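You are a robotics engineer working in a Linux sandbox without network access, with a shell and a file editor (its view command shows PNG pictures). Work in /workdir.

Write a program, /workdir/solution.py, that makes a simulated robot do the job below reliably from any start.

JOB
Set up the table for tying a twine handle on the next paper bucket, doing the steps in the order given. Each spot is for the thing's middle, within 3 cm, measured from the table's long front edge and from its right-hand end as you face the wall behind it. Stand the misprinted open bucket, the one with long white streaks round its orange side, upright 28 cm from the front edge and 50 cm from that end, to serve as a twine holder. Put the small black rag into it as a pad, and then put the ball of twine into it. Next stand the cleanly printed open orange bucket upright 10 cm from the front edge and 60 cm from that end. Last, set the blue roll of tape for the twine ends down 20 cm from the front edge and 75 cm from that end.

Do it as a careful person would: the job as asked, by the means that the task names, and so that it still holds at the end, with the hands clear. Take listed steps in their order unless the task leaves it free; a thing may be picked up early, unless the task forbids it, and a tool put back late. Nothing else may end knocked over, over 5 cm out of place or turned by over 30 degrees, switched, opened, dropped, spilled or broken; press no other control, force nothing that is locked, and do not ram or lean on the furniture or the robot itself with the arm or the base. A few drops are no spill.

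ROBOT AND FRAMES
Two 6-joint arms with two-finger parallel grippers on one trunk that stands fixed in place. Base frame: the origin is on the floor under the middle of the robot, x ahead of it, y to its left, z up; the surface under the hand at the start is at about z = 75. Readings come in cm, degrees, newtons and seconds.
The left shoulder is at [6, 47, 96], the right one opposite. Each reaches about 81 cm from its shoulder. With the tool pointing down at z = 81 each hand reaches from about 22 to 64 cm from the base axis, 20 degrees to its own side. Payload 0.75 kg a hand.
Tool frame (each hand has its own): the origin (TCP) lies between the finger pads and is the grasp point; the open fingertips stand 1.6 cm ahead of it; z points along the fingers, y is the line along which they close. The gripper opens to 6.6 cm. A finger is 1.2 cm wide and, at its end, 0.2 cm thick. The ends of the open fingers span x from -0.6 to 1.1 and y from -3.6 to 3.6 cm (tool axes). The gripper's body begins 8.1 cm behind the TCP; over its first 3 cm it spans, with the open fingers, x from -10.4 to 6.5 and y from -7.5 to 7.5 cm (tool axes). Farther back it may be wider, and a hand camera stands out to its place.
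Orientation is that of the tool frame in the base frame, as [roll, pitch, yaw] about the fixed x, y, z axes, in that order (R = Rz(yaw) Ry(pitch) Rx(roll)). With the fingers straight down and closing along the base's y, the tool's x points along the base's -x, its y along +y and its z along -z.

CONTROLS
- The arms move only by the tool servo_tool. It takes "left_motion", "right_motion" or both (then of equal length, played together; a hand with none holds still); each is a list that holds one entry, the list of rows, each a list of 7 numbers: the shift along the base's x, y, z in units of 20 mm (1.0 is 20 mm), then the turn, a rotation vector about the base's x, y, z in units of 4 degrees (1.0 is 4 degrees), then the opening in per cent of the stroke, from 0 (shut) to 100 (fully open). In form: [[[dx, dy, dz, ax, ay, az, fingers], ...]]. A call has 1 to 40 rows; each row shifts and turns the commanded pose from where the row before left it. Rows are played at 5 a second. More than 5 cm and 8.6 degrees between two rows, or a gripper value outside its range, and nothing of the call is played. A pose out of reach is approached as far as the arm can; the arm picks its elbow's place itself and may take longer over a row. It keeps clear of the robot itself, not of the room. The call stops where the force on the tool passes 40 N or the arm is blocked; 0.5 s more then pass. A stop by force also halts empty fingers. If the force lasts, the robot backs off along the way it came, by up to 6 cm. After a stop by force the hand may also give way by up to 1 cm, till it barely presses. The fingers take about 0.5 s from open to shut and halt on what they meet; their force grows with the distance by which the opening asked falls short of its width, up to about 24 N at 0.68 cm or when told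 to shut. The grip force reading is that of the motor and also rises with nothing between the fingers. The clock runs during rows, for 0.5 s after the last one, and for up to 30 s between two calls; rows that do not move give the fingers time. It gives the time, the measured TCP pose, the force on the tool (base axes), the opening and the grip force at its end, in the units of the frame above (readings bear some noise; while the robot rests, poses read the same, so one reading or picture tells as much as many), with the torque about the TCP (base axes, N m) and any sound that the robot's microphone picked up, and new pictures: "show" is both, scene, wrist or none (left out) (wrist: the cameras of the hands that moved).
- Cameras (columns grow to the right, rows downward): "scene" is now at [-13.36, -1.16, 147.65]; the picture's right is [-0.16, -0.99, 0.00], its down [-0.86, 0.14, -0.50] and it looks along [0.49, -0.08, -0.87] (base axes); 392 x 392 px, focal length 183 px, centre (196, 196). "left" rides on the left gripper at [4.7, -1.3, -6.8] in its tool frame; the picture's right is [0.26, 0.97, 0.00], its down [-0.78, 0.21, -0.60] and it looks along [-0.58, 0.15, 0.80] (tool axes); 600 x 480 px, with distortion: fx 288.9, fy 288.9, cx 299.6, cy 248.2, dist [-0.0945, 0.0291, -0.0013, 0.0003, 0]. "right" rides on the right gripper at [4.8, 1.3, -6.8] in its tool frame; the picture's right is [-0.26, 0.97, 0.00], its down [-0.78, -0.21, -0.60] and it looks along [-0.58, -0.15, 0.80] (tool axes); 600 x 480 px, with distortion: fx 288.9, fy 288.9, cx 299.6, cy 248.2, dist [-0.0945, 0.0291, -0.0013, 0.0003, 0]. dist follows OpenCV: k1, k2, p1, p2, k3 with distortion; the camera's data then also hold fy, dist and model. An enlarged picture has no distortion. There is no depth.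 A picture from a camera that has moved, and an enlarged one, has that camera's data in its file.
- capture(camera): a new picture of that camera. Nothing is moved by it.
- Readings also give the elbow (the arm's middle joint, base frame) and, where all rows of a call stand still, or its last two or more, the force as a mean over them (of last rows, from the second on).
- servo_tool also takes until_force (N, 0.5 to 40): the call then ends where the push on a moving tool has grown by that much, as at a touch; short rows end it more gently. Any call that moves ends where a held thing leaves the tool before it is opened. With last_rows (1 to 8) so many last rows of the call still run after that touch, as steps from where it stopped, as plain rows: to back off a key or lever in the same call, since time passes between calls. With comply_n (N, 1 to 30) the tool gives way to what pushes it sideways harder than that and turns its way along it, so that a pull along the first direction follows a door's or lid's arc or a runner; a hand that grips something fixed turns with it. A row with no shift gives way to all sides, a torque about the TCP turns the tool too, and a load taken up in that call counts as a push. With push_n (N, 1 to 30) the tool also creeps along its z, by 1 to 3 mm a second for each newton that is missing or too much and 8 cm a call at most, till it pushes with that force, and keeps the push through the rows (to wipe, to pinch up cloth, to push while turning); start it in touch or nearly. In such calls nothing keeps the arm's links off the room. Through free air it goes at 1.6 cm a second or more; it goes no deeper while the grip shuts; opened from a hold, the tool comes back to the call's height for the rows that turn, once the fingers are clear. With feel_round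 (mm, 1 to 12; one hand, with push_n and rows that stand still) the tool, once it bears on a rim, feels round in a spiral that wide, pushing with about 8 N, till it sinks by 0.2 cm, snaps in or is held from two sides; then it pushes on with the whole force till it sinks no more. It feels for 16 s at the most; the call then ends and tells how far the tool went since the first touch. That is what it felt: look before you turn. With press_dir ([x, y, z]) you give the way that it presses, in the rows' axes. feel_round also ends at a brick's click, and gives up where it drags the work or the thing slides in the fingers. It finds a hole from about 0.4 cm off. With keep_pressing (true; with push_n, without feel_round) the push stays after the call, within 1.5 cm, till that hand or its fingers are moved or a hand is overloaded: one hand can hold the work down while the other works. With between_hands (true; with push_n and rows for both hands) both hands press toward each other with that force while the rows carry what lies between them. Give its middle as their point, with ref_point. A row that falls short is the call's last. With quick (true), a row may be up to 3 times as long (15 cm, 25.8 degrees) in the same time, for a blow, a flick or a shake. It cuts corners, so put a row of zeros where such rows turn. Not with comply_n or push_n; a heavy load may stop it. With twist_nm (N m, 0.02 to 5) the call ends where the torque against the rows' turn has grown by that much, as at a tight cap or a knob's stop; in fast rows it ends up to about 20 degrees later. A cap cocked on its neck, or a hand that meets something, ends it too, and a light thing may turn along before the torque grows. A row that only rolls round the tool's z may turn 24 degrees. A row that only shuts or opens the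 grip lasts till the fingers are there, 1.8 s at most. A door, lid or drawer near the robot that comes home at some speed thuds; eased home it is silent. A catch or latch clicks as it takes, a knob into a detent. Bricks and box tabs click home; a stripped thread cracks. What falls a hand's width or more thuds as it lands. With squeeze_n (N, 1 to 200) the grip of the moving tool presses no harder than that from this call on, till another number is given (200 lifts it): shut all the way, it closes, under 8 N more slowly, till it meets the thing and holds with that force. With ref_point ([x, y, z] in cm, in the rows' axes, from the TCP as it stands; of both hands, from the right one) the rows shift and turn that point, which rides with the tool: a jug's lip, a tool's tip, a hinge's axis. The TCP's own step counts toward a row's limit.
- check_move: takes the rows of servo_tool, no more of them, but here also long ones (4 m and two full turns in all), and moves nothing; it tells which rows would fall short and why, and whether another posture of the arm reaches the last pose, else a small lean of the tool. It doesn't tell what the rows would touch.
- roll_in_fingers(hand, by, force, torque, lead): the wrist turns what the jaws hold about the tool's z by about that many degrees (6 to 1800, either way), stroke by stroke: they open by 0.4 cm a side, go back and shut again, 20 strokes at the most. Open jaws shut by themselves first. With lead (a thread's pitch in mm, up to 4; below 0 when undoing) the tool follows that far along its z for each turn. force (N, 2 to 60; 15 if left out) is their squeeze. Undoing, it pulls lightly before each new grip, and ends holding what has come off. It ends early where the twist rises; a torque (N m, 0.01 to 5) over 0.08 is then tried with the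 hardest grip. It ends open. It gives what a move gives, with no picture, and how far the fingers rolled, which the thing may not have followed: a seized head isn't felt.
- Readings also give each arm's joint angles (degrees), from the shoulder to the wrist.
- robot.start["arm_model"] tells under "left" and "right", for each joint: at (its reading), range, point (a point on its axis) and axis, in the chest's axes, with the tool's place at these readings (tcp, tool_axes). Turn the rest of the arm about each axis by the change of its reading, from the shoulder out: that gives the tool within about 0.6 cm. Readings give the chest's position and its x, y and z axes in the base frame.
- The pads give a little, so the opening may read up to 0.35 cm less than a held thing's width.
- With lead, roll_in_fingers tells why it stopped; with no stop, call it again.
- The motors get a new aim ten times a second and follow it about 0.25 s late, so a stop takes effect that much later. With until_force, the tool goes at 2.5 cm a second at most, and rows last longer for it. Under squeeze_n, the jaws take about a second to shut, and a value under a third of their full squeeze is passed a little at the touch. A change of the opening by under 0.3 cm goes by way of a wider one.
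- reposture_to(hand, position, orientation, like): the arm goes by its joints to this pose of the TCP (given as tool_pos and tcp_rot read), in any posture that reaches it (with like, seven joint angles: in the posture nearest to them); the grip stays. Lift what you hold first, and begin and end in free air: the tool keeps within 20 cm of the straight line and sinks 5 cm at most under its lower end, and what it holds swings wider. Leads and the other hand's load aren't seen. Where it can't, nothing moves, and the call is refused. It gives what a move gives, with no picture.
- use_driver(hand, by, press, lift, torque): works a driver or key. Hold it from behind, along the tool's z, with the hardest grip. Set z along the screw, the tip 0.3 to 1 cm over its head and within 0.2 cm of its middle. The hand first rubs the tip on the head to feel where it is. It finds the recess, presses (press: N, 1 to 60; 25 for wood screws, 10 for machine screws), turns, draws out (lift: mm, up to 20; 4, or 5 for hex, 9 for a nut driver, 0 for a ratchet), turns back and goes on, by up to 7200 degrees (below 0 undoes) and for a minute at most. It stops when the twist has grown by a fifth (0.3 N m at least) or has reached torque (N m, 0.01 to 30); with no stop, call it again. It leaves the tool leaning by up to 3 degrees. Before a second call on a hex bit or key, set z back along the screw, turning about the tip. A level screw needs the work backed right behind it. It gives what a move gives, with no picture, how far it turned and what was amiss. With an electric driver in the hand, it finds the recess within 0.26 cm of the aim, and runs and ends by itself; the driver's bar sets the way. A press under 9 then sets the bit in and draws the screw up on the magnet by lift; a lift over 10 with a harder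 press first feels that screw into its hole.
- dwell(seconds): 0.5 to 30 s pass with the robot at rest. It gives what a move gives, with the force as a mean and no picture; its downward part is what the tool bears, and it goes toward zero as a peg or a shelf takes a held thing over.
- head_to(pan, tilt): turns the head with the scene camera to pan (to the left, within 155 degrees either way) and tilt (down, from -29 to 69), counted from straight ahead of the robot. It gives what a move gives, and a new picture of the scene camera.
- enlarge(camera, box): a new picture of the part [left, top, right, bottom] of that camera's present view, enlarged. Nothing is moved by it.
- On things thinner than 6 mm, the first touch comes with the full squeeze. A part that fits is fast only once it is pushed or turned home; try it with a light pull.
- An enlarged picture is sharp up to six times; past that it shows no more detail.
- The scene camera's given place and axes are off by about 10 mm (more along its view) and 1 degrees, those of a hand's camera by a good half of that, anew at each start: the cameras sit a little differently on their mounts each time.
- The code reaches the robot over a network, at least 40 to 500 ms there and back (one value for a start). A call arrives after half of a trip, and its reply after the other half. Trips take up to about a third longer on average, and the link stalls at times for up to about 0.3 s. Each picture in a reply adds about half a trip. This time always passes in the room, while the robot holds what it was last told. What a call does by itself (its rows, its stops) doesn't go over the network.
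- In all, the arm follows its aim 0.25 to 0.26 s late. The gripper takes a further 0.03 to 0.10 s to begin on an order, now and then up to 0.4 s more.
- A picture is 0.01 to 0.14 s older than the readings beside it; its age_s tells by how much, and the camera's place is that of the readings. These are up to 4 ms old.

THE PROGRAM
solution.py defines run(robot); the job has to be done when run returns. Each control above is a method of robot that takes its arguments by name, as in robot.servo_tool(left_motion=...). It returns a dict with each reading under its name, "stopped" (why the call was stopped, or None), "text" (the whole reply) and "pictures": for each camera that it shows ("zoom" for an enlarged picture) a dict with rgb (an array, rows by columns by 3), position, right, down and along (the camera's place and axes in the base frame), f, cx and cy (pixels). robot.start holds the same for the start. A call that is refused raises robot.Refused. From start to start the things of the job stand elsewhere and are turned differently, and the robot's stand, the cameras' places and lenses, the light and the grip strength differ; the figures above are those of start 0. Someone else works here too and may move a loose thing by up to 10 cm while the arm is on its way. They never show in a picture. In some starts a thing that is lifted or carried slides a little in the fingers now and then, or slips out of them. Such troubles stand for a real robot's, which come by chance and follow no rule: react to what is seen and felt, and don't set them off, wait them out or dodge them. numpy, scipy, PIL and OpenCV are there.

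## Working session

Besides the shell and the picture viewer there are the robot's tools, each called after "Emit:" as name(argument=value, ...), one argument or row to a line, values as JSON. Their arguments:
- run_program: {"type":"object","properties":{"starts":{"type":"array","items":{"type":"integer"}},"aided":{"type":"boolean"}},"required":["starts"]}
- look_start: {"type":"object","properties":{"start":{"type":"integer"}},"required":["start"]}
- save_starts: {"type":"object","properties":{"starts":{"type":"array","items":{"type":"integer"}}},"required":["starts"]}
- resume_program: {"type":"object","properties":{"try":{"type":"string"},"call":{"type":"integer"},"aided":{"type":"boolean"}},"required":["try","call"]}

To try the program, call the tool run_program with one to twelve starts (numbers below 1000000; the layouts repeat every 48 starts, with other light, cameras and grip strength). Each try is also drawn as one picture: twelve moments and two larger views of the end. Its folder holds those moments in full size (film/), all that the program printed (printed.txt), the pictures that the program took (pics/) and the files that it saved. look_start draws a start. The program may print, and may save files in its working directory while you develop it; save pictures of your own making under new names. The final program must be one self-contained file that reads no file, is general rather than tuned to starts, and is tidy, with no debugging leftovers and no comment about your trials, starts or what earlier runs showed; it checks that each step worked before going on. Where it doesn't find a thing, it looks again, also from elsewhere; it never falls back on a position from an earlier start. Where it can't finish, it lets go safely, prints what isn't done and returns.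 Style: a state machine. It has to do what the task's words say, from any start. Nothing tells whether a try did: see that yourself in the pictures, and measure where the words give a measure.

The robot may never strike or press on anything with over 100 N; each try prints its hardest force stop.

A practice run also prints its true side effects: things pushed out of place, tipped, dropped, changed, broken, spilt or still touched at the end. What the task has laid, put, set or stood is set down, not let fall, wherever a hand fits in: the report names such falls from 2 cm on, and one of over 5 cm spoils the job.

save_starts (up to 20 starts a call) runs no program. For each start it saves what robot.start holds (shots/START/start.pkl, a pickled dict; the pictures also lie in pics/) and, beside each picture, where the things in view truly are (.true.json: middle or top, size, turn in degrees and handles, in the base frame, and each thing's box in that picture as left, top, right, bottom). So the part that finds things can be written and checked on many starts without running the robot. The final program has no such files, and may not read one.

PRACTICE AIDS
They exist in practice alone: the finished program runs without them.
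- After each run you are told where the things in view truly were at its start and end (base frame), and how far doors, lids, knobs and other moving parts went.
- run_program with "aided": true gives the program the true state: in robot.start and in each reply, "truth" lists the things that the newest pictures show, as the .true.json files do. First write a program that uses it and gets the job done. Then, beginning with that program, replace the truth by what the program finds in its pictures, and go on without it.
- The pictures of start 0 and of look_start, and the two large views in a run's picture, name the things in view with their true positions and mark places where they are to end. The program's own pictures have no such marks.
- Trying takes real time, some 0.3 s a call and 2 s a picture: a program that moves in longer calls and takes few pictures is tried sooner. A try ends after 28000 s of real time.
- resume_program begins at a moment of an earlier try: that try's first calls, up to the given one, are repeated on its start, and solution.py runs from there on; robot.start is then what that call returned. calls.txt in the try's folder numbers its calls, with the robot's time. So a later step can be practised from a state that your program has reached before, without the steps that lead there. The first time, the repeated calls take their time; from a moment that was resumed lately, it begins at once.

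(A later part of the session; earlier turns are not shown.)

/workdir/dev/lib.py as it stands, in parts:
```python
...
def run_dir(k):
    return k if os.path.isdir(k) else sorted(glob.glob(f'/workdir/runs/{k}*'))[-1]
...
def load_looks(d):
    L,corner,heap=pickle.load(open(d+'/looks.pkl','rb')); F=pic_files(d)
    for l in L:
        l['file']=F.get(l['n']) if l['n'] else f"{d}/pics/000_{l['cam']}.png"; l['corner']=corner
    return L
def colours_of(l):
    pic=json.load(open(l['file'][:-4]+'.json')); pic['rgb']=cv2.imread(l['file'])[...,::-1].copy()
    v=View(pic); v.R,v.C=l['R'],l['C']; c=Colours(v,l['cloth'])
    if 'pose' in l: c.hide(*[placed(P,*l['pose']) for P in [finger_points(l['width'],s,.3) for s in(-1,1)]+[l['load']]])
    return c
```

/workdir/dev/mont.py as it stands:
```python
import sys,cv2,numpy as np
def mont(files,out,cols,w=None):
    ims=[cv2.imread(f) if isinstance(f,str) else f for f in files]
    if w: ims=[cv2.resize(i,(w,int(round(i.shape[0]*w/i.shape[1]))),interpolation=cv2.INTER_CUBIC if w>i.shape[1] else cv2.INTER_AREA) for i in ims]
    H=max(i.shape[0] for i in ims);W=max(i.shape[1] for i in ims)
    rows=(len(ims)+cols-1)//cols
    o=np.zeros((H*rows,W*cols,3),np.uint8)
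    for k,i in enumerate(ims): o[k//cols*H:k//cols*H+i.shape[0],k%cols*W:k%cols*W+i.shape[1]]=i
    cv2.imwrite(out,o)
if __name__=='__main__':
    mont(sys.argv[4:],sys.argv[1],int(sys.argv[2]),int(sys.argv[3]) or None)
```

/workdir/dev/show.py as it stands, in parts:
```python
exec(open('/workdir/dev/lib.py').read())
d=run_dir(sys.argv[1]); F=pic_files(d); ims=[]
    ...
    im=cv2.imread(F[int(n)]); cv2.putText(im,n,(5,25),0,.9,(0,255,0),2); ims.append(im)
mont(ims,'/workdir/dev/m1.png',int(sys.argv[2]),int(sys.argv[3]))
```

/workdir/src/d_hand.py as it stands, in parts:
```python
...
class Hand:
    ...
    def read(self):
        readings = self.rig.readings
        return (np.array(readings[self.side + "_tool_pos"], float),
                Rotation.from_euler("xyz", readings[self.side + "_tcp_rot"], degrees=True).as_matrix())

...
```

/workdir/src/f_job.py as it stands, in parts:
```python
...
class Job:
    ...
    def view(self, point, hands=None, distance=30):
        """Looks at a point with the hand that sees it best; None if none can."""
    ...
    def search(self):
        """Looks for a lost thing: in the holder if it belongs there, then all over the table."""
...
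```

View /workdir/runs/016_start2/film.png

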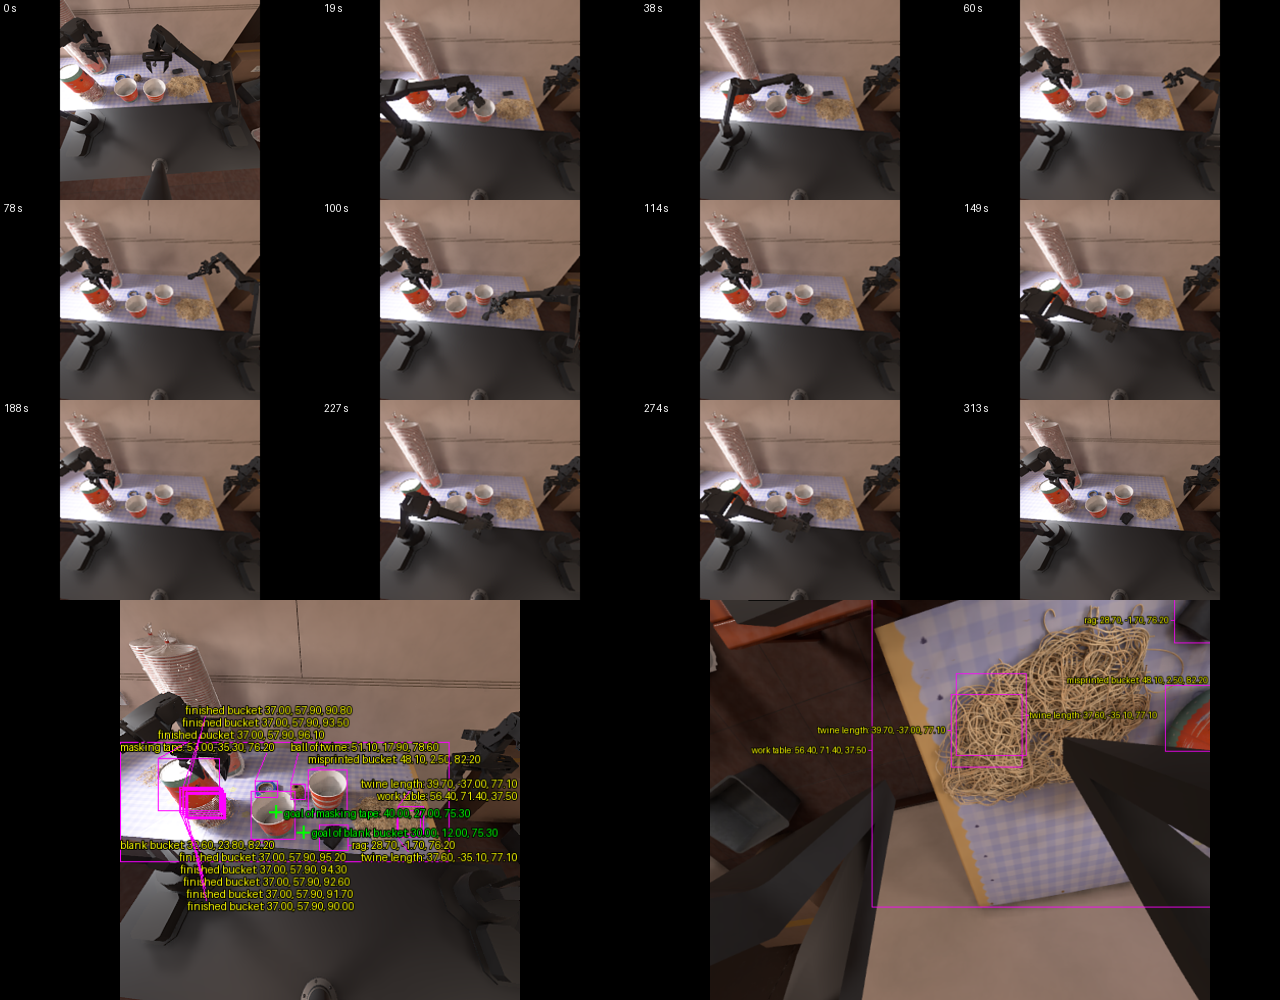

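```bash
cd /workdir; cat > dev/hid.py <<'E'
exec(open('/workdir/dev/lib.py').read())
ims=[]
for a in sys.argv[3:]:
    r,ns=a.split(':'); d=run_dir(r); L={l['n']:l for l in load_looks(d)}
    for n in ns.split(','):
        l=L[int(n)]; c=colours_of(l); im=c.view.rgb[...,::-1].copy()
        cs,_=cv2.findContours((c.clear<.5).astype(np.uint8),cv2.RETR_LIST,cv2.CHAIN_APPROX_SIMPLE); cv2.drawContours(im,cs,-1,(0,255,255),1)
        cv2.putText(im,r[-7:]+' '+n,(5,25),0,.7,(0,255,0),2); ims.append(im)
mont(ims,'/workdir/dev/m1.png',int(sys.argv[1]),int(sys.argv[2]))
E
grep -n "find misprinted bucket" runs/016_start{0,3,12}/dev.txt | cut -c1-120 | head -50; python3 dev/hid.py 3 500 016_start2:41,43,45
```

```text
runs/016_start0/dev.txt:19:10    find misprinted bucket: True [29.3 -1.8]  err[0.3 0.2] at10 z82.2 tilt0
runs/016_start0/dev.txt:22:12    find misprinted bucket: True [29.4 -1.9]  err[0.4 0.1] at12 z82.2 tilt0
runs/016_start0/dev.txt:48:27    find misprinted bucket: True [48.  -2.9]  err[0.2 0.1] at27 z82.2 tilt0
runs/016_start0/dev.txt:51:29    find misprinted bucket: True [48.2 -2.9]  err[0.4 0.1] at29 z82.2 tilt0
runs/016_start0/dev.txt:76:43    find misprinted bucket: True [47.9 -3. ]  err[0.1 0. ] at43 z82.2 tilt0
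runs/016_start0/dev.txt:92:55    find misprinted bucket: True [48.  -2.9]  err[0.2 0.1] at55 z82.2 tilt0
runs/016_start0/dev.txt:96:57    find misprinted bucket: True [48.  -2.9]  err[0.2 0.1] at57 z82.2 tilt0
runs/016_start0/dev.txt:138:85    find misprinted bucket: True [48.2 -2.9]  err[0.4 0.1] at85 z82.2 tilt0
runs/016_start0/dev.txt:163:100    find misprinted bucket: True [48.3 -2.8]  err[0.5 0.2] at100 z82.2 tilt0
runs/016_start0/dev.txt:182:115    find misprinted bucket: True [48.2 -2.9]  err[0.3 0.2] at115 z82.2 tilt0
runs/016_start0/dev.txt:186:117    find misprinted bucket: True [48.  -2.9]  err[0.1 0.2] at117 z82.2 tilt0
runs/016_start0/dev.txt:225:138    find misprinted bucket: True [48.  -2.9]  err[0.1 0.2] at138 z82.2 tilt0
runs/016_start0/dev.txt:264:160    find misprinted bucket: True [48.  -2.9]  err[0.1 0.2] at160 z82.2 tilt0
runs/016_start3/dev.txt:19:10    find misprinted bucket: True [33.9 -6.8]  err[-0.1  0.2] at10 z82.2 tilt0
runs/016_start3/dev.txt:22:12    find misprinted bucket: True [34.  -6.9]  err[-0.   0.1] at12 z82.2 tilt0
runs/016_start3/dev.txt:50:29    find misprinted bucket: True [51.8 -8.3]  err[-0.4  0.1] at29 z82.2 tilt0
runs/016_start3/dev.txt:53:31    find misprinted bucket: True [52.  -8.1]  err[-0.2  0.3] at31 z82.2 tilt0
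runs/016_start3/dev.txt:78:45    find misprinted bucket: True [51.9 -8.2]  err[-0.3  0.2] at45 z82.2 tilt0
runs/016_start3/dev.txt:94:57    find misprinted bucket: True [52.  -8.1]  err[-0.2  0.2] at57 z82.2 tilt0
runs/016_start3/dev.txt:98:59    find misprinted bucket: True [52.  -8.1]  err[-0.2  0.2] at59 z82.2 tilt0
runs/016_start3/dev.txt:135:82    find misprinted bucket: True [52.  -8.1]  err[-0.2  0.2] at82 z82.2 tilt0
runs/016_start3/dev.txt:159:96    find misprinted bucket: True [52.1 -8.2]  err[-0.1  0.1] at96 z82.2 tilt0
runs/016_start3/dev.txt:177:110    find misprinted bucket: True [52.  -8.1]  err[-0.2  0.2] at110 z82.2 tilt0
runs/016_start3/dev.txt:181:112    find misprinted bucket: True [52.  -8.1]  err[-0.2  0.2] at112 z82.2 tilt0
runs/016_start3/dev.txt:221:134    find misprinted bucket: True [52.  -8.1]  err[-0.2  0.2] at134 z82.2 tilt0
runs/016_start3/dev.txt:253:153    find misprinted bucket: True [52.  -8.1]  err[-0.2  0.2] at153 z82.2 tilt0
runs/016_start12/dev.txt:19:10    find misprinted bucket: True [34.5  2.4]  err[-0.4 -1. ] at10 z82.2 tilt0
runs/016_start12/dev.txt:22:12    find misprinted bucket: True [34.6  2.3]  err[-0.3 -1.1] at12 z82.2 tilt0
runs/016_start12/dev.txt:48:27    find misprinted bucket: True [53.4  1.3]  err[ 0.3 -1.2] at27 z82.2 tilt0
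runs/016_start12/dev.txt:51:29    find misprinted bucket: True [53.4  1.7]  err[ 0.3 -0.8] at29 z82.2 tilt0
runs/016_start12/dev.txt:75:42    find misprinted bucket: False [53.4  1.7]  err[ 0.3 -0.8] at42 z82.2 tilt0
runs/016_start12/dev.txt:78:44    find misprinted bucket: False [53.4  1.7]  err[ 0.3 -0.8] at44 z82.2 tilt0
runs/016_start12/dev.txt:97:55    find misprinted bucket: True [53.4  1.7]  err[ 0.3 -0.8] at55 z82.2 tilt0
runs/016_start12/dev.txt:124:66    find misprinted bucket: True [53.4  1.7]  err[ 0.3 -0.8] at66 z82.2 tilt0
runs/016_start12/dev.txt:150:76    find misprinted bucket: True [53.4  1.7]  err[ 0.3 -0.8] at76 z82.2 tilt0
runs/016_start12/dev.txt:176:86    find misprinted bucket: True [53.4  1.7]  err[ 0.3 -0.8] at86 z82.2 tilt0
runs/016_start12/dev.txt:203:97    find misprinted bucket: True [53.4  1.7]  err[ 0.3 -0.8] at97 z82.2 tilt0
runs/016_start12/dev.txt:229:107    find misprinted bucket: True [53.4  1.7]  err[ 0.3 -0.8] at107 z82.2 tilt0
runs/016_start12/dev.txt:256:118    find misprinted bucket: True [53.4  1.7]  err[ 0.3 -0.8] at118 z82.2 tilt0
runs/016_start12/dev.txt:283:129    find misprinted bucket: True [53.4  1.7]  err[ 0.3 -0.8] at129 z82.2 tilt0
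runs/016_start12/dev.txt:310:140    find misprinted bucket: True [53.4  1.7]  err[ 0.3 -0.8] at140 z82.2 tilt0
```

View /workdir/dev/m1.png

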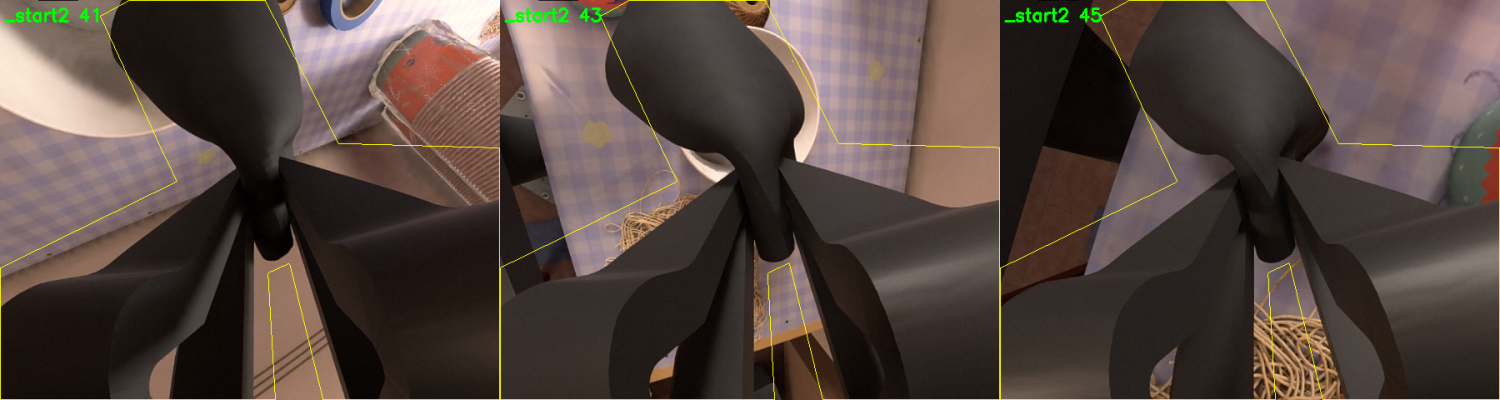

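```bash
cd /workdir; cat > solution.py <<'E'
import numpy as np, re
from scipy.spatial.transform import Rotation as Ro
def run(robot):
    s=robot.start; p0=np.array(s['left_tool_pos']); R0=Ro.from_euler('xyz',s['left_tcp_rot'],degrees=True)
    DOWN=Ro.from_matrix(np.diag([-1.,1,-1])); f=open('probe.txt','w'); first=[1]
    def probe(x,y,R):
        top=np.array([x,y,104.]); rows=[np.r_[(top-p0)/2,np.degrees((R*R0.inv()).as_rotvec())/4,100].tolist()]+[[0,0,-.5,0,0,0,100]]*34
        t=robot.check_move(left_motion=[rows])['text']
        if first: print(t[:900],file=f); first.pop()
        m=re.search(r'row (\d+): ([^;]*);',t)
        return (f'{105-int(m[1])}{"B" if "body" in m[2] else "?"}' if m else '--')
    for name,yaw in(('rail fwd',0),('rail back',-179)):
        for y in (0,20,30):
            print(name,'y',y,[(x,probe(x,y,Ro.from_euler('z',yaw,degrees=True)*DOWN)) for x in (4,10,14,17,20,23,26,29,32)],file=f)
    for x in (12,20,28):
        print('x',x,[(y,probe(x,y,DOWN)) for y in (24,28,32,36,40,44)],file=f)
    f.close()
E
```

```text
(no output)
```

Emit:
run_program(
  starts=[0],
  aided=true,
)

```text
start 0: the program ran to its end; ended at 17 s after 72 calls; force stops 0; side effects: none; picture: runs/017_start0/film.png
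truly, at the start (base frame, cm): misprinted bucket middle [29.0, -2.0, 82.2], turned -90.0 degrees; work table middle [56.4, 66.4, 37.5], turned -90.0 degrees; rag middle [60.3, -28.0, 76.3], its own corners [[58.6, -23.7, 76.4], [61.0, -33.3, 76.4], [60.5, -32.7, 75.3], [58.1, -23.0, 75.3]], 33% lying open; ball of twine middle [53.9, 12.7, 78.6], turned 126.0 degrees; blank bucket middle [28.5, 18.1, 82.2], turned 7.0 degrees; masking tape middle [54.7, 31.6, 76.2], turned 104.0 degrees; finished bucket middle [37.0, 52.9, 96.1], turned 60.0 degrees; finished bucket middle [37.0, 52.9, 95.2], turned 50.0 degrees; finished bucket middle [37.0, 52.9, 94.3], turned 70.0 degrees; finished bucket middle [37.0, 52.9, 93.5], turned 40.0 degrees; finished bucket middle [37.0, 52.9, 92.6], turned 80.0 degrees; finished bucket middle [37.0, 52.9, 91.7], turned 60.0 degrees; finished bucket middle [37.0, 52.9, 90.8], turned 30.0 degrees; twine length middle [35.1, -16.6, 75.1]; finished bucket middle [37.0, 52.9, 90.0], turned 70.0 degrees; finished bucket middle [37.0, 52.9, 89.1], turned 50.0 degrees
truly, at the end (base frame, cm): misprinted bucket middle [29.0, -2.0, 82.2], turned -90.0 degrees; work table middle [56.4, 66.4, 37.5], turned -90.0 degrees; rag middle [60.3, -28.0, 76.3], its own corners [[58.6, -23.7, 76.4], [61.0, -33.3, 76.4], [60.5, -32.7, 75.3], [58.1, -23.0, 75.3]], 33% lying open; ball of twine middle [53.9, 12.7, 78.6], turned 126.0 degrees; blank bucket middle [28.5, 18.1, 82.2], turned 7.0 degrees; masking tape middle [54.7, 31.6, 76.2], turned 104.0 degrees; finished bucket middle [37.0, 52.9, 96.1], turned 60.0 degrees; finished bucket middle [37.0, 52.9, 95.2], turned 50.0 degrees; finished bucket middle [37.0, 52.9, 94.3], turned 70.0 degrees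; finished bucket middle [37.0, 52.9, 93.5], turned 40.0 degrees; finished bucket middle [37.0, 52.9, 92.6], turned 80.0 degrees; finished bucket middle [37.0, 52.9, 91.7], turned 60.0 degrees; twine length middle [35.1, -16.6, 75.1]; finished bucket middle [37.0, 52.9, 90.8], turned 30.0 degrees; finished bucket middle [37.0, 52.9, 90.0], turned 70.0 degrees; finished bucket middle [37.0, 52.9, 89.1], turned 50.0 degrees
```

```bash
cd /workdir; cat runs/017_start0/probe.txt
```

```text
left hand would fall short: row 21, 22, 23, 24, 25, 26, 27, 28, 29, 30, 31, 32, 33, 34, 35 (row 21: the arm would meet the robot's body; short by 0.8 cm and 0.0 degrees; no clear posture reaches the last pose from here)
rail fwd y 0 [(4, '84B'), (10, '84B'), (14, '84B'), (17, '84B'), (20, '78B'), (23, '104?'), (26, '104?'), (29, '104?'), (32, '104?')]
rail fwd y 20 [(4, '84B'), (10, '84B'), (14, '84B'), (17, '84B'), (20, '78B'), (23, '75B'), (26, '--'), (29, '--'), (32, '--')]
rail fwd y 30 [(4, '84B'), (10, '84B'), (14, '84B'), (17, '84B'), (20, '78B'), (23, '75B'), (26, '--'), (29, '--'), (32, '--')]
rail back y 0 [(4, '84B'), (10, '84B'), (14, '84B'), (17, '84B'), (20, '78B'), (23, '104?'), (26, '104?'), (29, '104?'), (32, '104?')]
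rail back y 20 [(4, '84B'), (10, '84B'), (14, '84B'), (17, '84B'), (20, '78B'), (23, '73B'), (26, '73B'), (29, '70B'), (32, '--')]
rail back y 30 [(4, '84B'), (10, '84B'), (14, '84B'), (17, '84B'), (20, '78B'), (23, '73B'), (26, '73B'), (29, '70B'), (32, '--')]
x 12 [(24, '84B'), (28, '84B'), (32, '84B'), (36, '91B'), (40, '94B'), (44, '96B')]
x 20 [(24, '78B'), (28, '78B'), (32, '78B'), (36, '78B'), (40, '79B'), (44, '83B')]
x 28 [(24, '--'), (28, '--'), (32, '--'), (36, '--'), (40, '--'), (44, '--')]
```

```bash
cd /workdir; awk '/STATE reach ball/{f=1} f' runs/016_start3/dev.txt | grep -v "look . innov" | cut -c1-150 | head -84
```

```text
59 STATE reach ball of twine {'at': 59, 'centre': [58.2, 8.9, 78.6], 'tilt': 0}
59    plan ball of twine left 388 [31.2 -6.2] 6.5s
60   l p[51.65 13.19 95.72] ln21 yw-90 lag[-0.44  0.41 -0.08] F[-16.8, 13.5, -1.9] w6.61 t113.2  
61    find ball of twine: True [57.9  8.9]  err[-0.3 -0. ] at61 z78.6 tilt0
62   l p[54.48 11.18 87.24] ln21 yw-90 lag[-0.47  0.46 -0.25] F[-18.3, 14.1, 1.6] w6.61 t115.8  
63    find ball of twine: True [58.   8.8]  err[-0.2 -0.1] at63 z78.6 tilt0
63 STATE take ball of twine {'at': 63, 'centre': [58.2, 8.9, 78.6], 'tilt': 0}
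64   l p[54.74 10.92 84.61] ln19 yw-91 lag[-0.53  0.45 -0.3 ] F[-17.1, 13.0, 1.7] w6.61 t117.8  
65   l p[55.74 10.31 83.04] ln20 yw-90 lag[-0.36  0.46 -0.15] F[-14.9, 12.5, 2.2] w6.61 t119.4  
66   l p[56.6   9.86 82.13] ln21 yw-90 lag[-0.12  0.46  0.25] F[-18.6, 15.3, 5.1] w6.61 t120.6  
67   l p[56.95  9.35 81.81] ln21 yw-90 lag[-0.12  0.5   0.15] F[-20.2, 16.8, 3.3] w6.61 t121.6  
68   l p[56.88  9.14 81.68] ln22 yw-90 lag[-0.2   0.29  0.02] F[1.7, -0.6, 5.5] w5.4 t122.8  
69   l p[55.98  9.74 82.15] ln18 yw-91 lag[-0.85  0.61 -3.11] F[1.5, -1.6, -9.1] w5.29 t124.8  
69 STATE carry ball of twine {'at': 69, 'centre': [56.6, 9.3, 78.9], 'tilt': 3}
70   l p[55.71  9.88 94.96] ln19 yw-91 lag[-0.23  0.14 -3.13] F[10.7, -8.9, -5.2] w5.09 t128.9  
71   l p[29.9  -5.45 86.66] ln21 yw-91 lag[-0.2   0.27  0.38] F[1.3, -3.6, 5.1] w4.81 t135.5  
72   look l NO CLOTH
72 STATE put ball of twine {'at': 72, 'centre': [30.9, -5.8, 82.8], 'tilt': 2}
73   l p[29.78 -5.41 83.48] ln21 yw-91 lag[-0.25  0.22  0.31] F[1.9, -3.6, 5.2] w4.81 t137.6  
74   l p[29.91 -5.68 82.41] ln22 yw-91 lag[-0.2   0.04  0.75] F[1.1, -3.8, 10.1] w4.79 t138.8  
75   l p[29.86 -5.31 82.42] ln21 yw-91 lag[-0.22  0.41 -1.01] F[0.5, 0.0, -1.3] w4.79 t140.0  
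75    before release {'at': 75, 'centre': [30.9, -5.7, 78.6], 'tilt': 3}
76   l p[29.82 -5.25 82.42] ln21 yw-91 lag[-0.26  0.47 -1.01] F[0.3, -2.3, -1.7] w6.59 t141.4  
77   l p[29.59 -4.84 82.67] ln19 yw-91 lag[-0.45  0.88 -2.59] F[-0.7, 2.0, -7.7] w6.59 t142.6  
78   l p[29.7  -5.05 83.5 ] ln20 yw-91 lag[-0.35  0.67 -1.75] F[2.4, -6.4, -4.2] w3.98 t144.2  
79   l p[28.09 -3.46 90.99] ln17 yw-91 lag[-0.17  0.55 -2.46] F[0.6, -0.4, -9.3] w3.98 t146.4  
79 STATE check ball of twine {'at': 79, 'centre': [31.3, -6.4, 78.6], 'tilt': 0}
80    find ball of twine: True [30.8 -6.5]  err[-0.5 -0.1] at80 z78.6 tilt0
80 STATE choose ball of twine {'at': 80, 'centre': [31.3, -6.4, 78.6], 'tilt': 0}
81   l p[ 26.03  35.96 111.75] ln1 yw-0 lag[ 0.03 -0.04 -0.27] F[0.5, -1.6, -8.5] w3.98 t151.0  
82    find misprinted bucket: True [52.  -8.1]  err[-0.2  0.2] at82 z82.2 tilt0
82    find clean bucket: True [33.  13.5]  err[-0.3  0.2] at82 z82.2 tilt0
82    find ball of twine: True [30.8 -6.3]  err[-0.5  0.1] at82 z78.6 tilt0
82    find tape: True [54.1 23.8]  err[-0.4  0. ] at82 z76.2 tilt0
82 STATE reach ball of twine {'at': 82, 'centre': [31.3, -6.4, 78.6], 'tilt': 0}
82    plan ball of twine right 486 None 2.1s
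83   r p[28.37 -7.9  97.18] ln8 yw-15 lag[-0.43 -0.76  0.2 ] F[-8.0, -15.8, -3.3] w6.55 t157.6  
84    find ball of twine: True [31.  -6.4]  err[-0.3 -0. ] at84 z78.6 tilt0
85   r p[29.66 -7.03 88.61] ln8 yw-15 lag[-0.45 -0.17  0.56] F[2.0, 5.2, 5.5] w6.55 t160.3  
86    find ball of twine: True [31.  -6.3]  err[-0.3  0.1] at86 z78.6 tilt0
86 STATE take ball of twine {'at': 86, 'centre': [31.3, -6.4, 78.6], 'tilt': 0}
87   r p[29.71 -6.96 86.1 ] ln9 yw-15 lag[-0.4  -0.18  0.58] F[1.7, 4.0, 6.7] w6.55 t162.5  
88   r p[30.07 -7.01 84.09] ln9 yw-15 lag[-0.42 -0.37  0.53] F[0.2, 1.4, 6.3] w6.55 t163.9  
89   r p[30.29 -6.97 82.68] ln8 yw-15 lag[-0.49 -0.43  0.59] F[-7.6, -11.2, 2.8] w6.57 t165.3  
90   r p[30.77 -6.57 81.99] ln8 yw-15 lag[-0.57 -0.49  0.48] F[-8.6, -13.2, 5.9] w6.59 t166.3  
91   r p[30.95 -6.51 81.97] ln8 yw-15 lag[-0.39 -0.43  0.46] F[-5.9, -8.7, 5.5] w5.27 t167.7  
92   r p[30.35 -7.73 83.56] ln7 yw-15 lag[-0.61 -1.2  -1.91] F[1.6, 1.0, -10.6] w5.26 t169.7  
92 STATE carry ball of twine {'at': 92, 'centre': [30.7, -8.0, 80.2], 'tilt': 2}
93   r p[ 30.22  -8.02 101.16] ln7 yw-15 lag[-0.12 -0.29 -1.85] F[0.1, -0.5, -10.4] w5.26 t173.5  
94   r p[ 30.4   -7.71 103.79] ln7 yw-15 lag[-0.07 -0.28 -1.06] F[-4.5, -7.9, -9.4] w5.26 t174.7  
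95   r p[51.16 -8.18 99.85] ln22 yw1 lag[-0.25 -0.06  0.04] F[-4.4, -4.9, 1.3] w4.99 t179.3  
96    find misprinted bucket: True [52.1 -8.2]  err[-0.1  0.1] at96 z82.2 tilt0
96 STATE put ball of twine {'at': 96, 'centre': [52.4, -8.3, 96.4], 'tilt': 14}
97   r p[50.97 -8.43 96.63] ln21 yw1 lag[-0.31 -0.2  -0.18] F[5.5, 4.7, 5.0] w4.99 t181.7  
98   r p[50.87 -8.49 93.64] ln19 yw1 lag[-0.47 -0.27 -0.17] F[-11.0, -10.8, -2.2] w4.99 t183.3  
99   r p[50.88 -8.59 90.68] ln17 yw1 lag[-0.51 -0.37 -0.13] F[-6.0, -6.2, 2.3] w4.99 t185.0  
100   r p[50.92 -8.59 87.93] ln16 yw1 lag[-0.52 -0.37 -0.39] F[-20.5, -19.0, -2.8] w4.99 t186.6  
101   r p[50.9  -8.72 85.88] ln15 yw0 lag[-0.57 -0.5  -0.44] F[-19.5, -19.6, -0.9] w4.99 t188.0  
102   r p[50.8  -8.83 84.44] ln15 yw0 lag[-0.7  -0.61 -0.37] F[-17.9, -17.1, 0.1] w4.99 t189.2  
103   r p[50.9  -8.76 84.97] ln14 yw0 lag[-0.6  -0.54 -0.47] F[-19.7, -16.6, -2.9] w4.99 t190.2  
103    before release {'at': 103, 'centre': [51.7, -9.2, 81.4], 'tilt': 8}
104   r p[50.91 -8.75 84.97] ln15 yw0 lag[-0.59 -0.53 -0.47] F[-1.0, -1.1, 0.5] w6.59 t192.0  
105   r p[50.82 -8.94 85.51] ln14 yw0 lag[-0.69 -0.72 -1.74] F[-9.3, -9.8, -5.0] w6.59 t193.2  
106   r p[51.14 -8.69 87.03] ln14 yw-0 lag[-0.47 -0.66 -1.48] F[-11.2, -11.4, -4.7] w6.59 t194.4  
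107   r p[51.05 -8.57 87.13] ln14 yw0 lag[-0.56 -0.54 -1.38] F[-10.7, -10.6, -5.1] w4.0 t195.8  
108   r p[50.59 -8.95 93.51] ln15 yw1 lag[-0.45 -0.38 -2.91] F[-0.5, -0.3, -8.8] w4.0 t198.1  
108 STATE check ball of twine {'at': 108, 'centre': [52.2, -9.4, 80.4], 'tilt': 0}
109   r p[ 49.7  -12.04  96.07] ln18 yw-60 lag[-0.17 -0.2  -2.01] F[19.0, 13.7, 0.7] w4.0 t202.4  
110    find misprinted bucket: True [52.  -8.1]  err[-0.2  0.2] at110 z82.2 tilt0
110     floor_share 0.40213618
110 STATE choose ball of twine {'at': 110, 'centre': [52.2, -9.4, 80.4], 'tilt': 0}
111   r p[ 30.25 -37.98 108.12] ln1 yw-0 lag[0.26 0.02 0.13] F[13.5, 5.4, 5.2] w4.0 t206.4  
112    find misprinted bucket: True [52.  -8.1]  err[-0.2  0.2] at112 z82.2 tilt0
112    find clean bucket: True [33.  13.5]  err[-0.3  0.2] at112 z82.2 tilt0
112    find tape: True [54.1 23.8]  err[-0.4  0. ] at112 z76.2 tilt0
112 STATE reach clean bucket {'at': 112, 'centre': [33.3, 13.3, 82.2], 'tilt': 0}
112    plan clean bucket left 115 [34.5  1.8] 1.0s
113   l p[ 27.88  22.02 100.96] ln4 yw-150 lag[-0.31  0.23  0.59] F[-3.8, 4.4, 1.0] w4.57 t213.5  
114   look l NO CLOTH
114    find clean bucket: True [32.9 13.4]  err[-0.4  0.1] at114 z82.2 tilt0
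115   l p[28.32 21.2  94.31] ln5 yw-150 lag[-0.11  0.12  0.91] F[1.6, -0.8, 6.6] w4.57 t216.0  
116   look l NO CLOTH
116    find clean bucket: True [32.6 13.1]  err[-0.7 -0.2] at116 z82.2 tilt0
116 STATE take clean bucket {'at': 116, 'centre': [33.3, 13.3, 82.2], 'tilt': 0}
```

View /workdir/runs/016_start3/film.png

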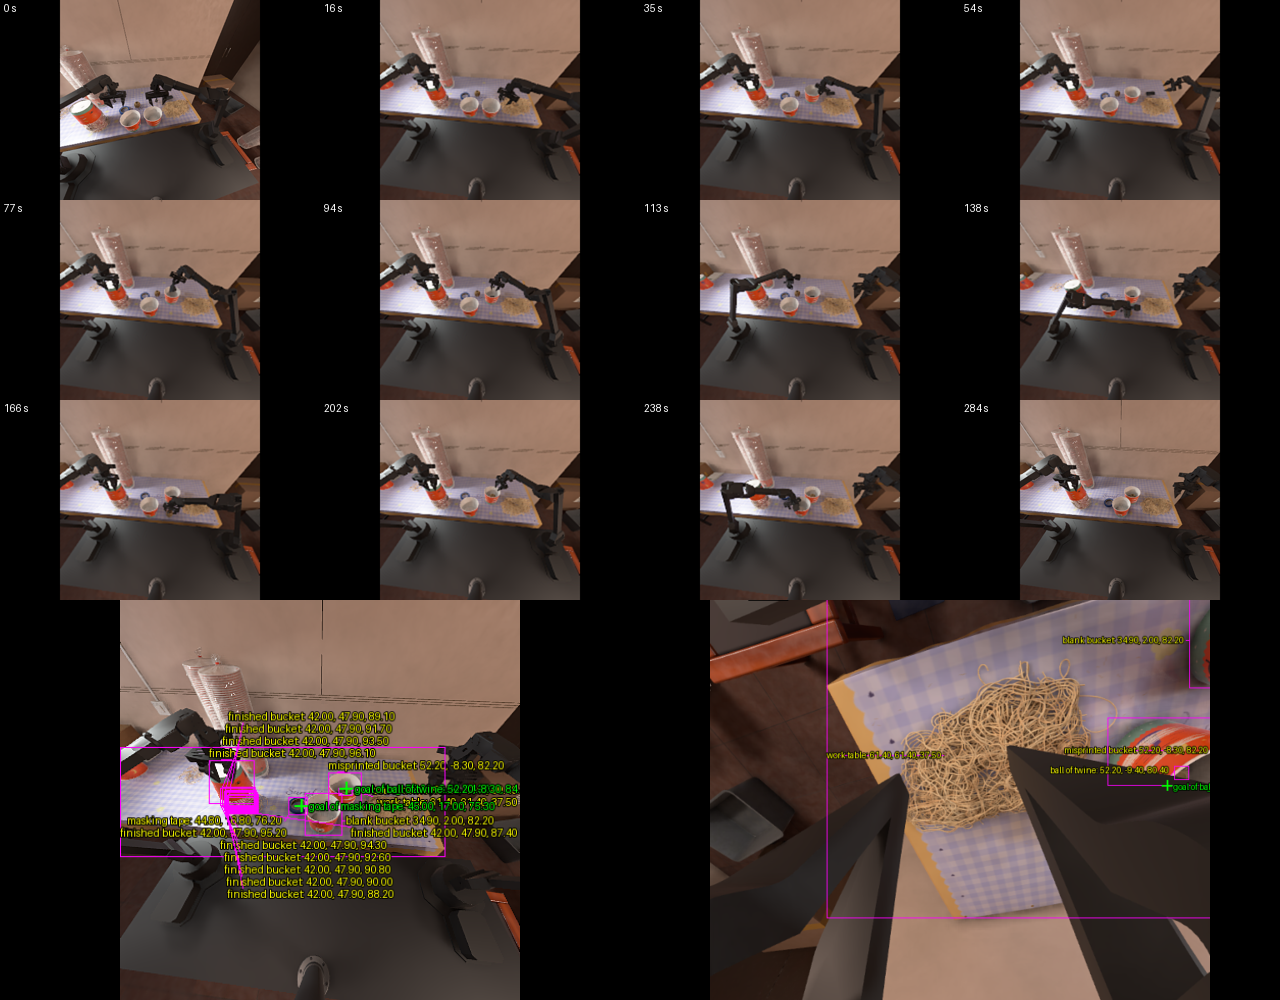

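```bash
cd /workdir; cat > dev/carry.sh <<'E'
#!/bin/bash
# widths and truth round each carry
awk '/STATE take/{f=1} /STATE check/{f=0} f' $1/dev.txt | grep -v "look . innov\|find " | sed -e 's/lag\[[^]]*\] F\[[^]]*\]//' -e "s/, 'corners.*//" | awk '/STATE|release|SETBACK|TEXT|rim_/{print; next} {for(i=1;i<=NF;i++) if($i ~ /^w[0-9]/){ if($i!=w) print; w=$i}}' | cut -c1-130
E
chmod +x dev/carry.sh; dev/carry.sh runs/016_start3 | grep -v ball | head -70; echo; dev/carry.sh runs/016_start0 | awk '/take ball/{f=1} /take clean/{f=0} f'
```

```text
12 STATE take misprinted bucket {'at': 12, 'centre': [34.0, -7.0, 82.2], 'tilt': 0}
13   r p[ 29.47 -14.65  91.64] ln7 yw-30  w4.61 t20.6  
19     rim_share 0.8461892945425851
20   r p[ 29.85 -14.38  87.41] ln6 yw-30  w0.0 t28.2  
22     rim_share 0.7
22     rim_share 0.8
22 STATE carry misprinted bucket {'at': 22, 'centre': [33.5, -8.1, 84.1], 'tilt': 2}
24     rim_share 0.5038538
24     rim_share 0.8070032
24 STATE put misprinted bucket {'at': 24, 'centre': [51.8, -8.7, 84.6], 'tilt': 1}
26    before release {'at': 26, 'centre': [52.1, -8.5, 82.2], 'tilt': 0}
27   r p[ 48.07 -15.61  87.36] ln7 yw-30  w4.59 t40.9  
35 STATE take rag {'at': 35, 'centre': [65.3, -33.0, 76.3]
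36   r p[ 63.35 -38.39  79.95] ln38 yw-92  w6.59 t58.0  
38   r p[ 64.37 -36.55  77.38] ln38 yw-89  w6.61 t60.7  
39   r p[ 65.08 -35.96  77.37] ln38 yw-89  w6.59 t61.9  
40   r p[ 65.18 -35.68  77.46] ln38 yw-89  w0.9 t64.0  
42 STATE carry rag {'at': 42, 'centre': [65.0, -32.6, 78.5]
43   r p[ 64.74 -36.09  95.12] ln35 yw-92  w0.88 t70.9  
44   r p[ 52.22  -8.6  100.36] ln21 yw-16  w0.86 t77.0  
45 STATE put rag {'at': 45, 'centre': [51.1, -7.9, 96.5]
47   r p[51.89 -8.91 95.83] ln20 yw-16  w0.85 t80.4  
53    before release {'at': 53, 'centre': [50.1, -8.2, 80.3]
54   r p[51.47 -9.01 83.99] ln14 yw-15  w3.65 t90.9  
64   l p[54.74 10.92 84.61] ln19 yw-91  w6.61 t117.8  
68   l p[56.88  9.14 81.68] ln22 yw-90  w5.4 t122.8  
69   l p[55.98  9.74 82.15] ln18 yw-91  w5.29 t124.8  
70   l p[55.71  9.88 94.96] ln19 yw-91  w5.09 t128.9  
71   l p[29.9  -5.45 86.66] ln21 yw-91  w4.81 t135.5  
74   l p[29.91 -5.68 82.41] ln22 yw-91  w4.79 t138.8  
75    before release {'at': 75, 'centre': [30.9, -5.7, 78.6], 'tilt': 3}
76   l p[29.82 -5.25 82.42] ln21 yw-91  w6.59 t141.4  
78   l p[29.7  -5.05 83.5 ] ln20 yw-91  w3.98 t144.2  
87   r p[29.71 -6.96 86.1 ] ln9 yw-15  w6.55 t162.5  
89   r p[30.29 -6.97 82.68] ln8 yw-15  w6.57 t165.3  
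90   r p[30.77 -6.57 81.99] ln8 yw-15  w6.59 t166.3  
91   r p[30.95 -6.51 81.97] ln8 yw-15  w5.27 t167.7  
92   r p[30.35 -7.73 83.56] ln7 yw-15  w5.26 t169.7  
95   r p[51.16 -8.18 99.85] ln22 yw1  w4.99 t179.3  
103    before release {'at': 103, 'centre': [51.7, -9.2, 81.4], 'tilt': 8}
104   r p[50.91 -8.75 84.97] ln15 yw0  w6.59 t192.0  
107   r p[51.05 -8.57 87.13] ln14 yw0  w4.0 t195.8  
116 STATE take clean bucket {'at': 116, 'centre': [33.3, 13.3, 82.2], 'tilt': 0}
117   l p[28.24 20.9  91.69] ln4 yw-150  w4.57 t218.2  
121     rim_share 0.5156682177287776
122   l p[28.36 20.28 87.35] ln5 yw-150  w0.0 t223.8  
124     rim_share 0.8414035
124     rim_share 0.6844755808512369
124 STATE carry clean bucket {'at': 124, 'centre': [32.3, 14.1, 84.2], 'tilt': 6}
126     rim_share 0.9
126     rim_share 0.7257556048306552
126 STATE put clean bucket {'at': 126, 'centre': [34.7, 2.5, 84.5], 'tilt': 3}
128    before release {'at': 128, 'centre': [35.0, 2.0, 82.3], 'tilt': 1}
129   l p[30.14  9.02 87.33] ln5 yw-150  w4.64 t238.2  
138 STATE take tape {'at': 136, 'centre': [54.5, 23.8, 76.2], 'tilt': 0}
142   l p[48.93 24.14 76.67] ln1 yw-90  w4.66 t262.1  
143   l p[49.48 23.96 77.04] ln1 yw-90  w4.64 t263.1  
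144   l p[49.59 23.98 77.02] ln1 yw-90  w1.69 t264.5  
145 STATE carry tape {'at': 136, 'centre': [54.5, 23.8, 76.2], 'tilt': 0}
146   l p[41.43 21.46 78.23] ln2 yw-150  w1.62 t271.9  
146 STATE put tape {'at': 136, 'centre': [54.5, 23.8, 76.2], 'tilt': 0}
147    before release {'at': 136, 'centre': [54.5, 23.8, 76.2], 'tilt': 0}
148   l p[42.04 21.   76.88] ln2 yw-150  w4.63 t275.0  

61 STATE take ball of twine {'at': 61, 'centre': [53.9, 12.7, 78.6], 'tilt': 0}
62   l p[52.07 14.09 85.2 ] ln14 yw-75  w6.59 t125.7  
66   l p[53.5  12.77 81.93] ln15 yw-75  w5.43 t131.3  
67   l p[52.7  13.35 82.38] ln11 yw-75  w5.35 t133.4  
67 STATE carry ball of twine {'at': 67, 'centre': [52.6, 13.0, 79.1], 'tilt': 4}
70 STATE put ball of twine {'at': 70, 'centre': [26.7, -3.1, 83.4], 'tilt': 2}
77    before release {'at': 77, 'centre': [26.7, -2.8, 79.4], 'tilt': 3}
78   l p[26.55 -2.5  82.8 ] ln14 yw-75  w6.59 t156.4  
81   l p[26.66 -2.71 84.88] ln13 yw-75  w4.0 t160.6  
89 STATE take ball of twine {'at': 89, 'centre': [26.7, -3.0, 78.6], 'tilt': 0}
90   r p[25.99 -3.73 86.24] ln9 yw0  w6.59 t180.6  
94   r p[26.73 -3.23 82.09] ln8 yw0  w5.21 t186.4  
95   r p[26.37 -4.12 83.99] ln7 yw0  w5.16 t188.6  
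96 STATE carry ball of twine {'at': 96, 'centre': [26.8, -3.6, 81.8], 'tilt': 1}
100 STATE put ball of twine {'at': 100, 'centre': [48.4, -3.0, 97.0], 'tilt': 14}
102   r p[47.52 -3.58 94.51] ln18 yw46  w5.13 t204.4  
107    before release {'at': 107, 'centre': [48.0, -3.6, 82.0], 'tilt': 7}
108   r p[47.57 -3.72 85.42] ln14 yw45  w6.59 t213.9  
111   r p[47.59 -3.61 87.29] ln13 yw46  w4.0 t218.0  
```

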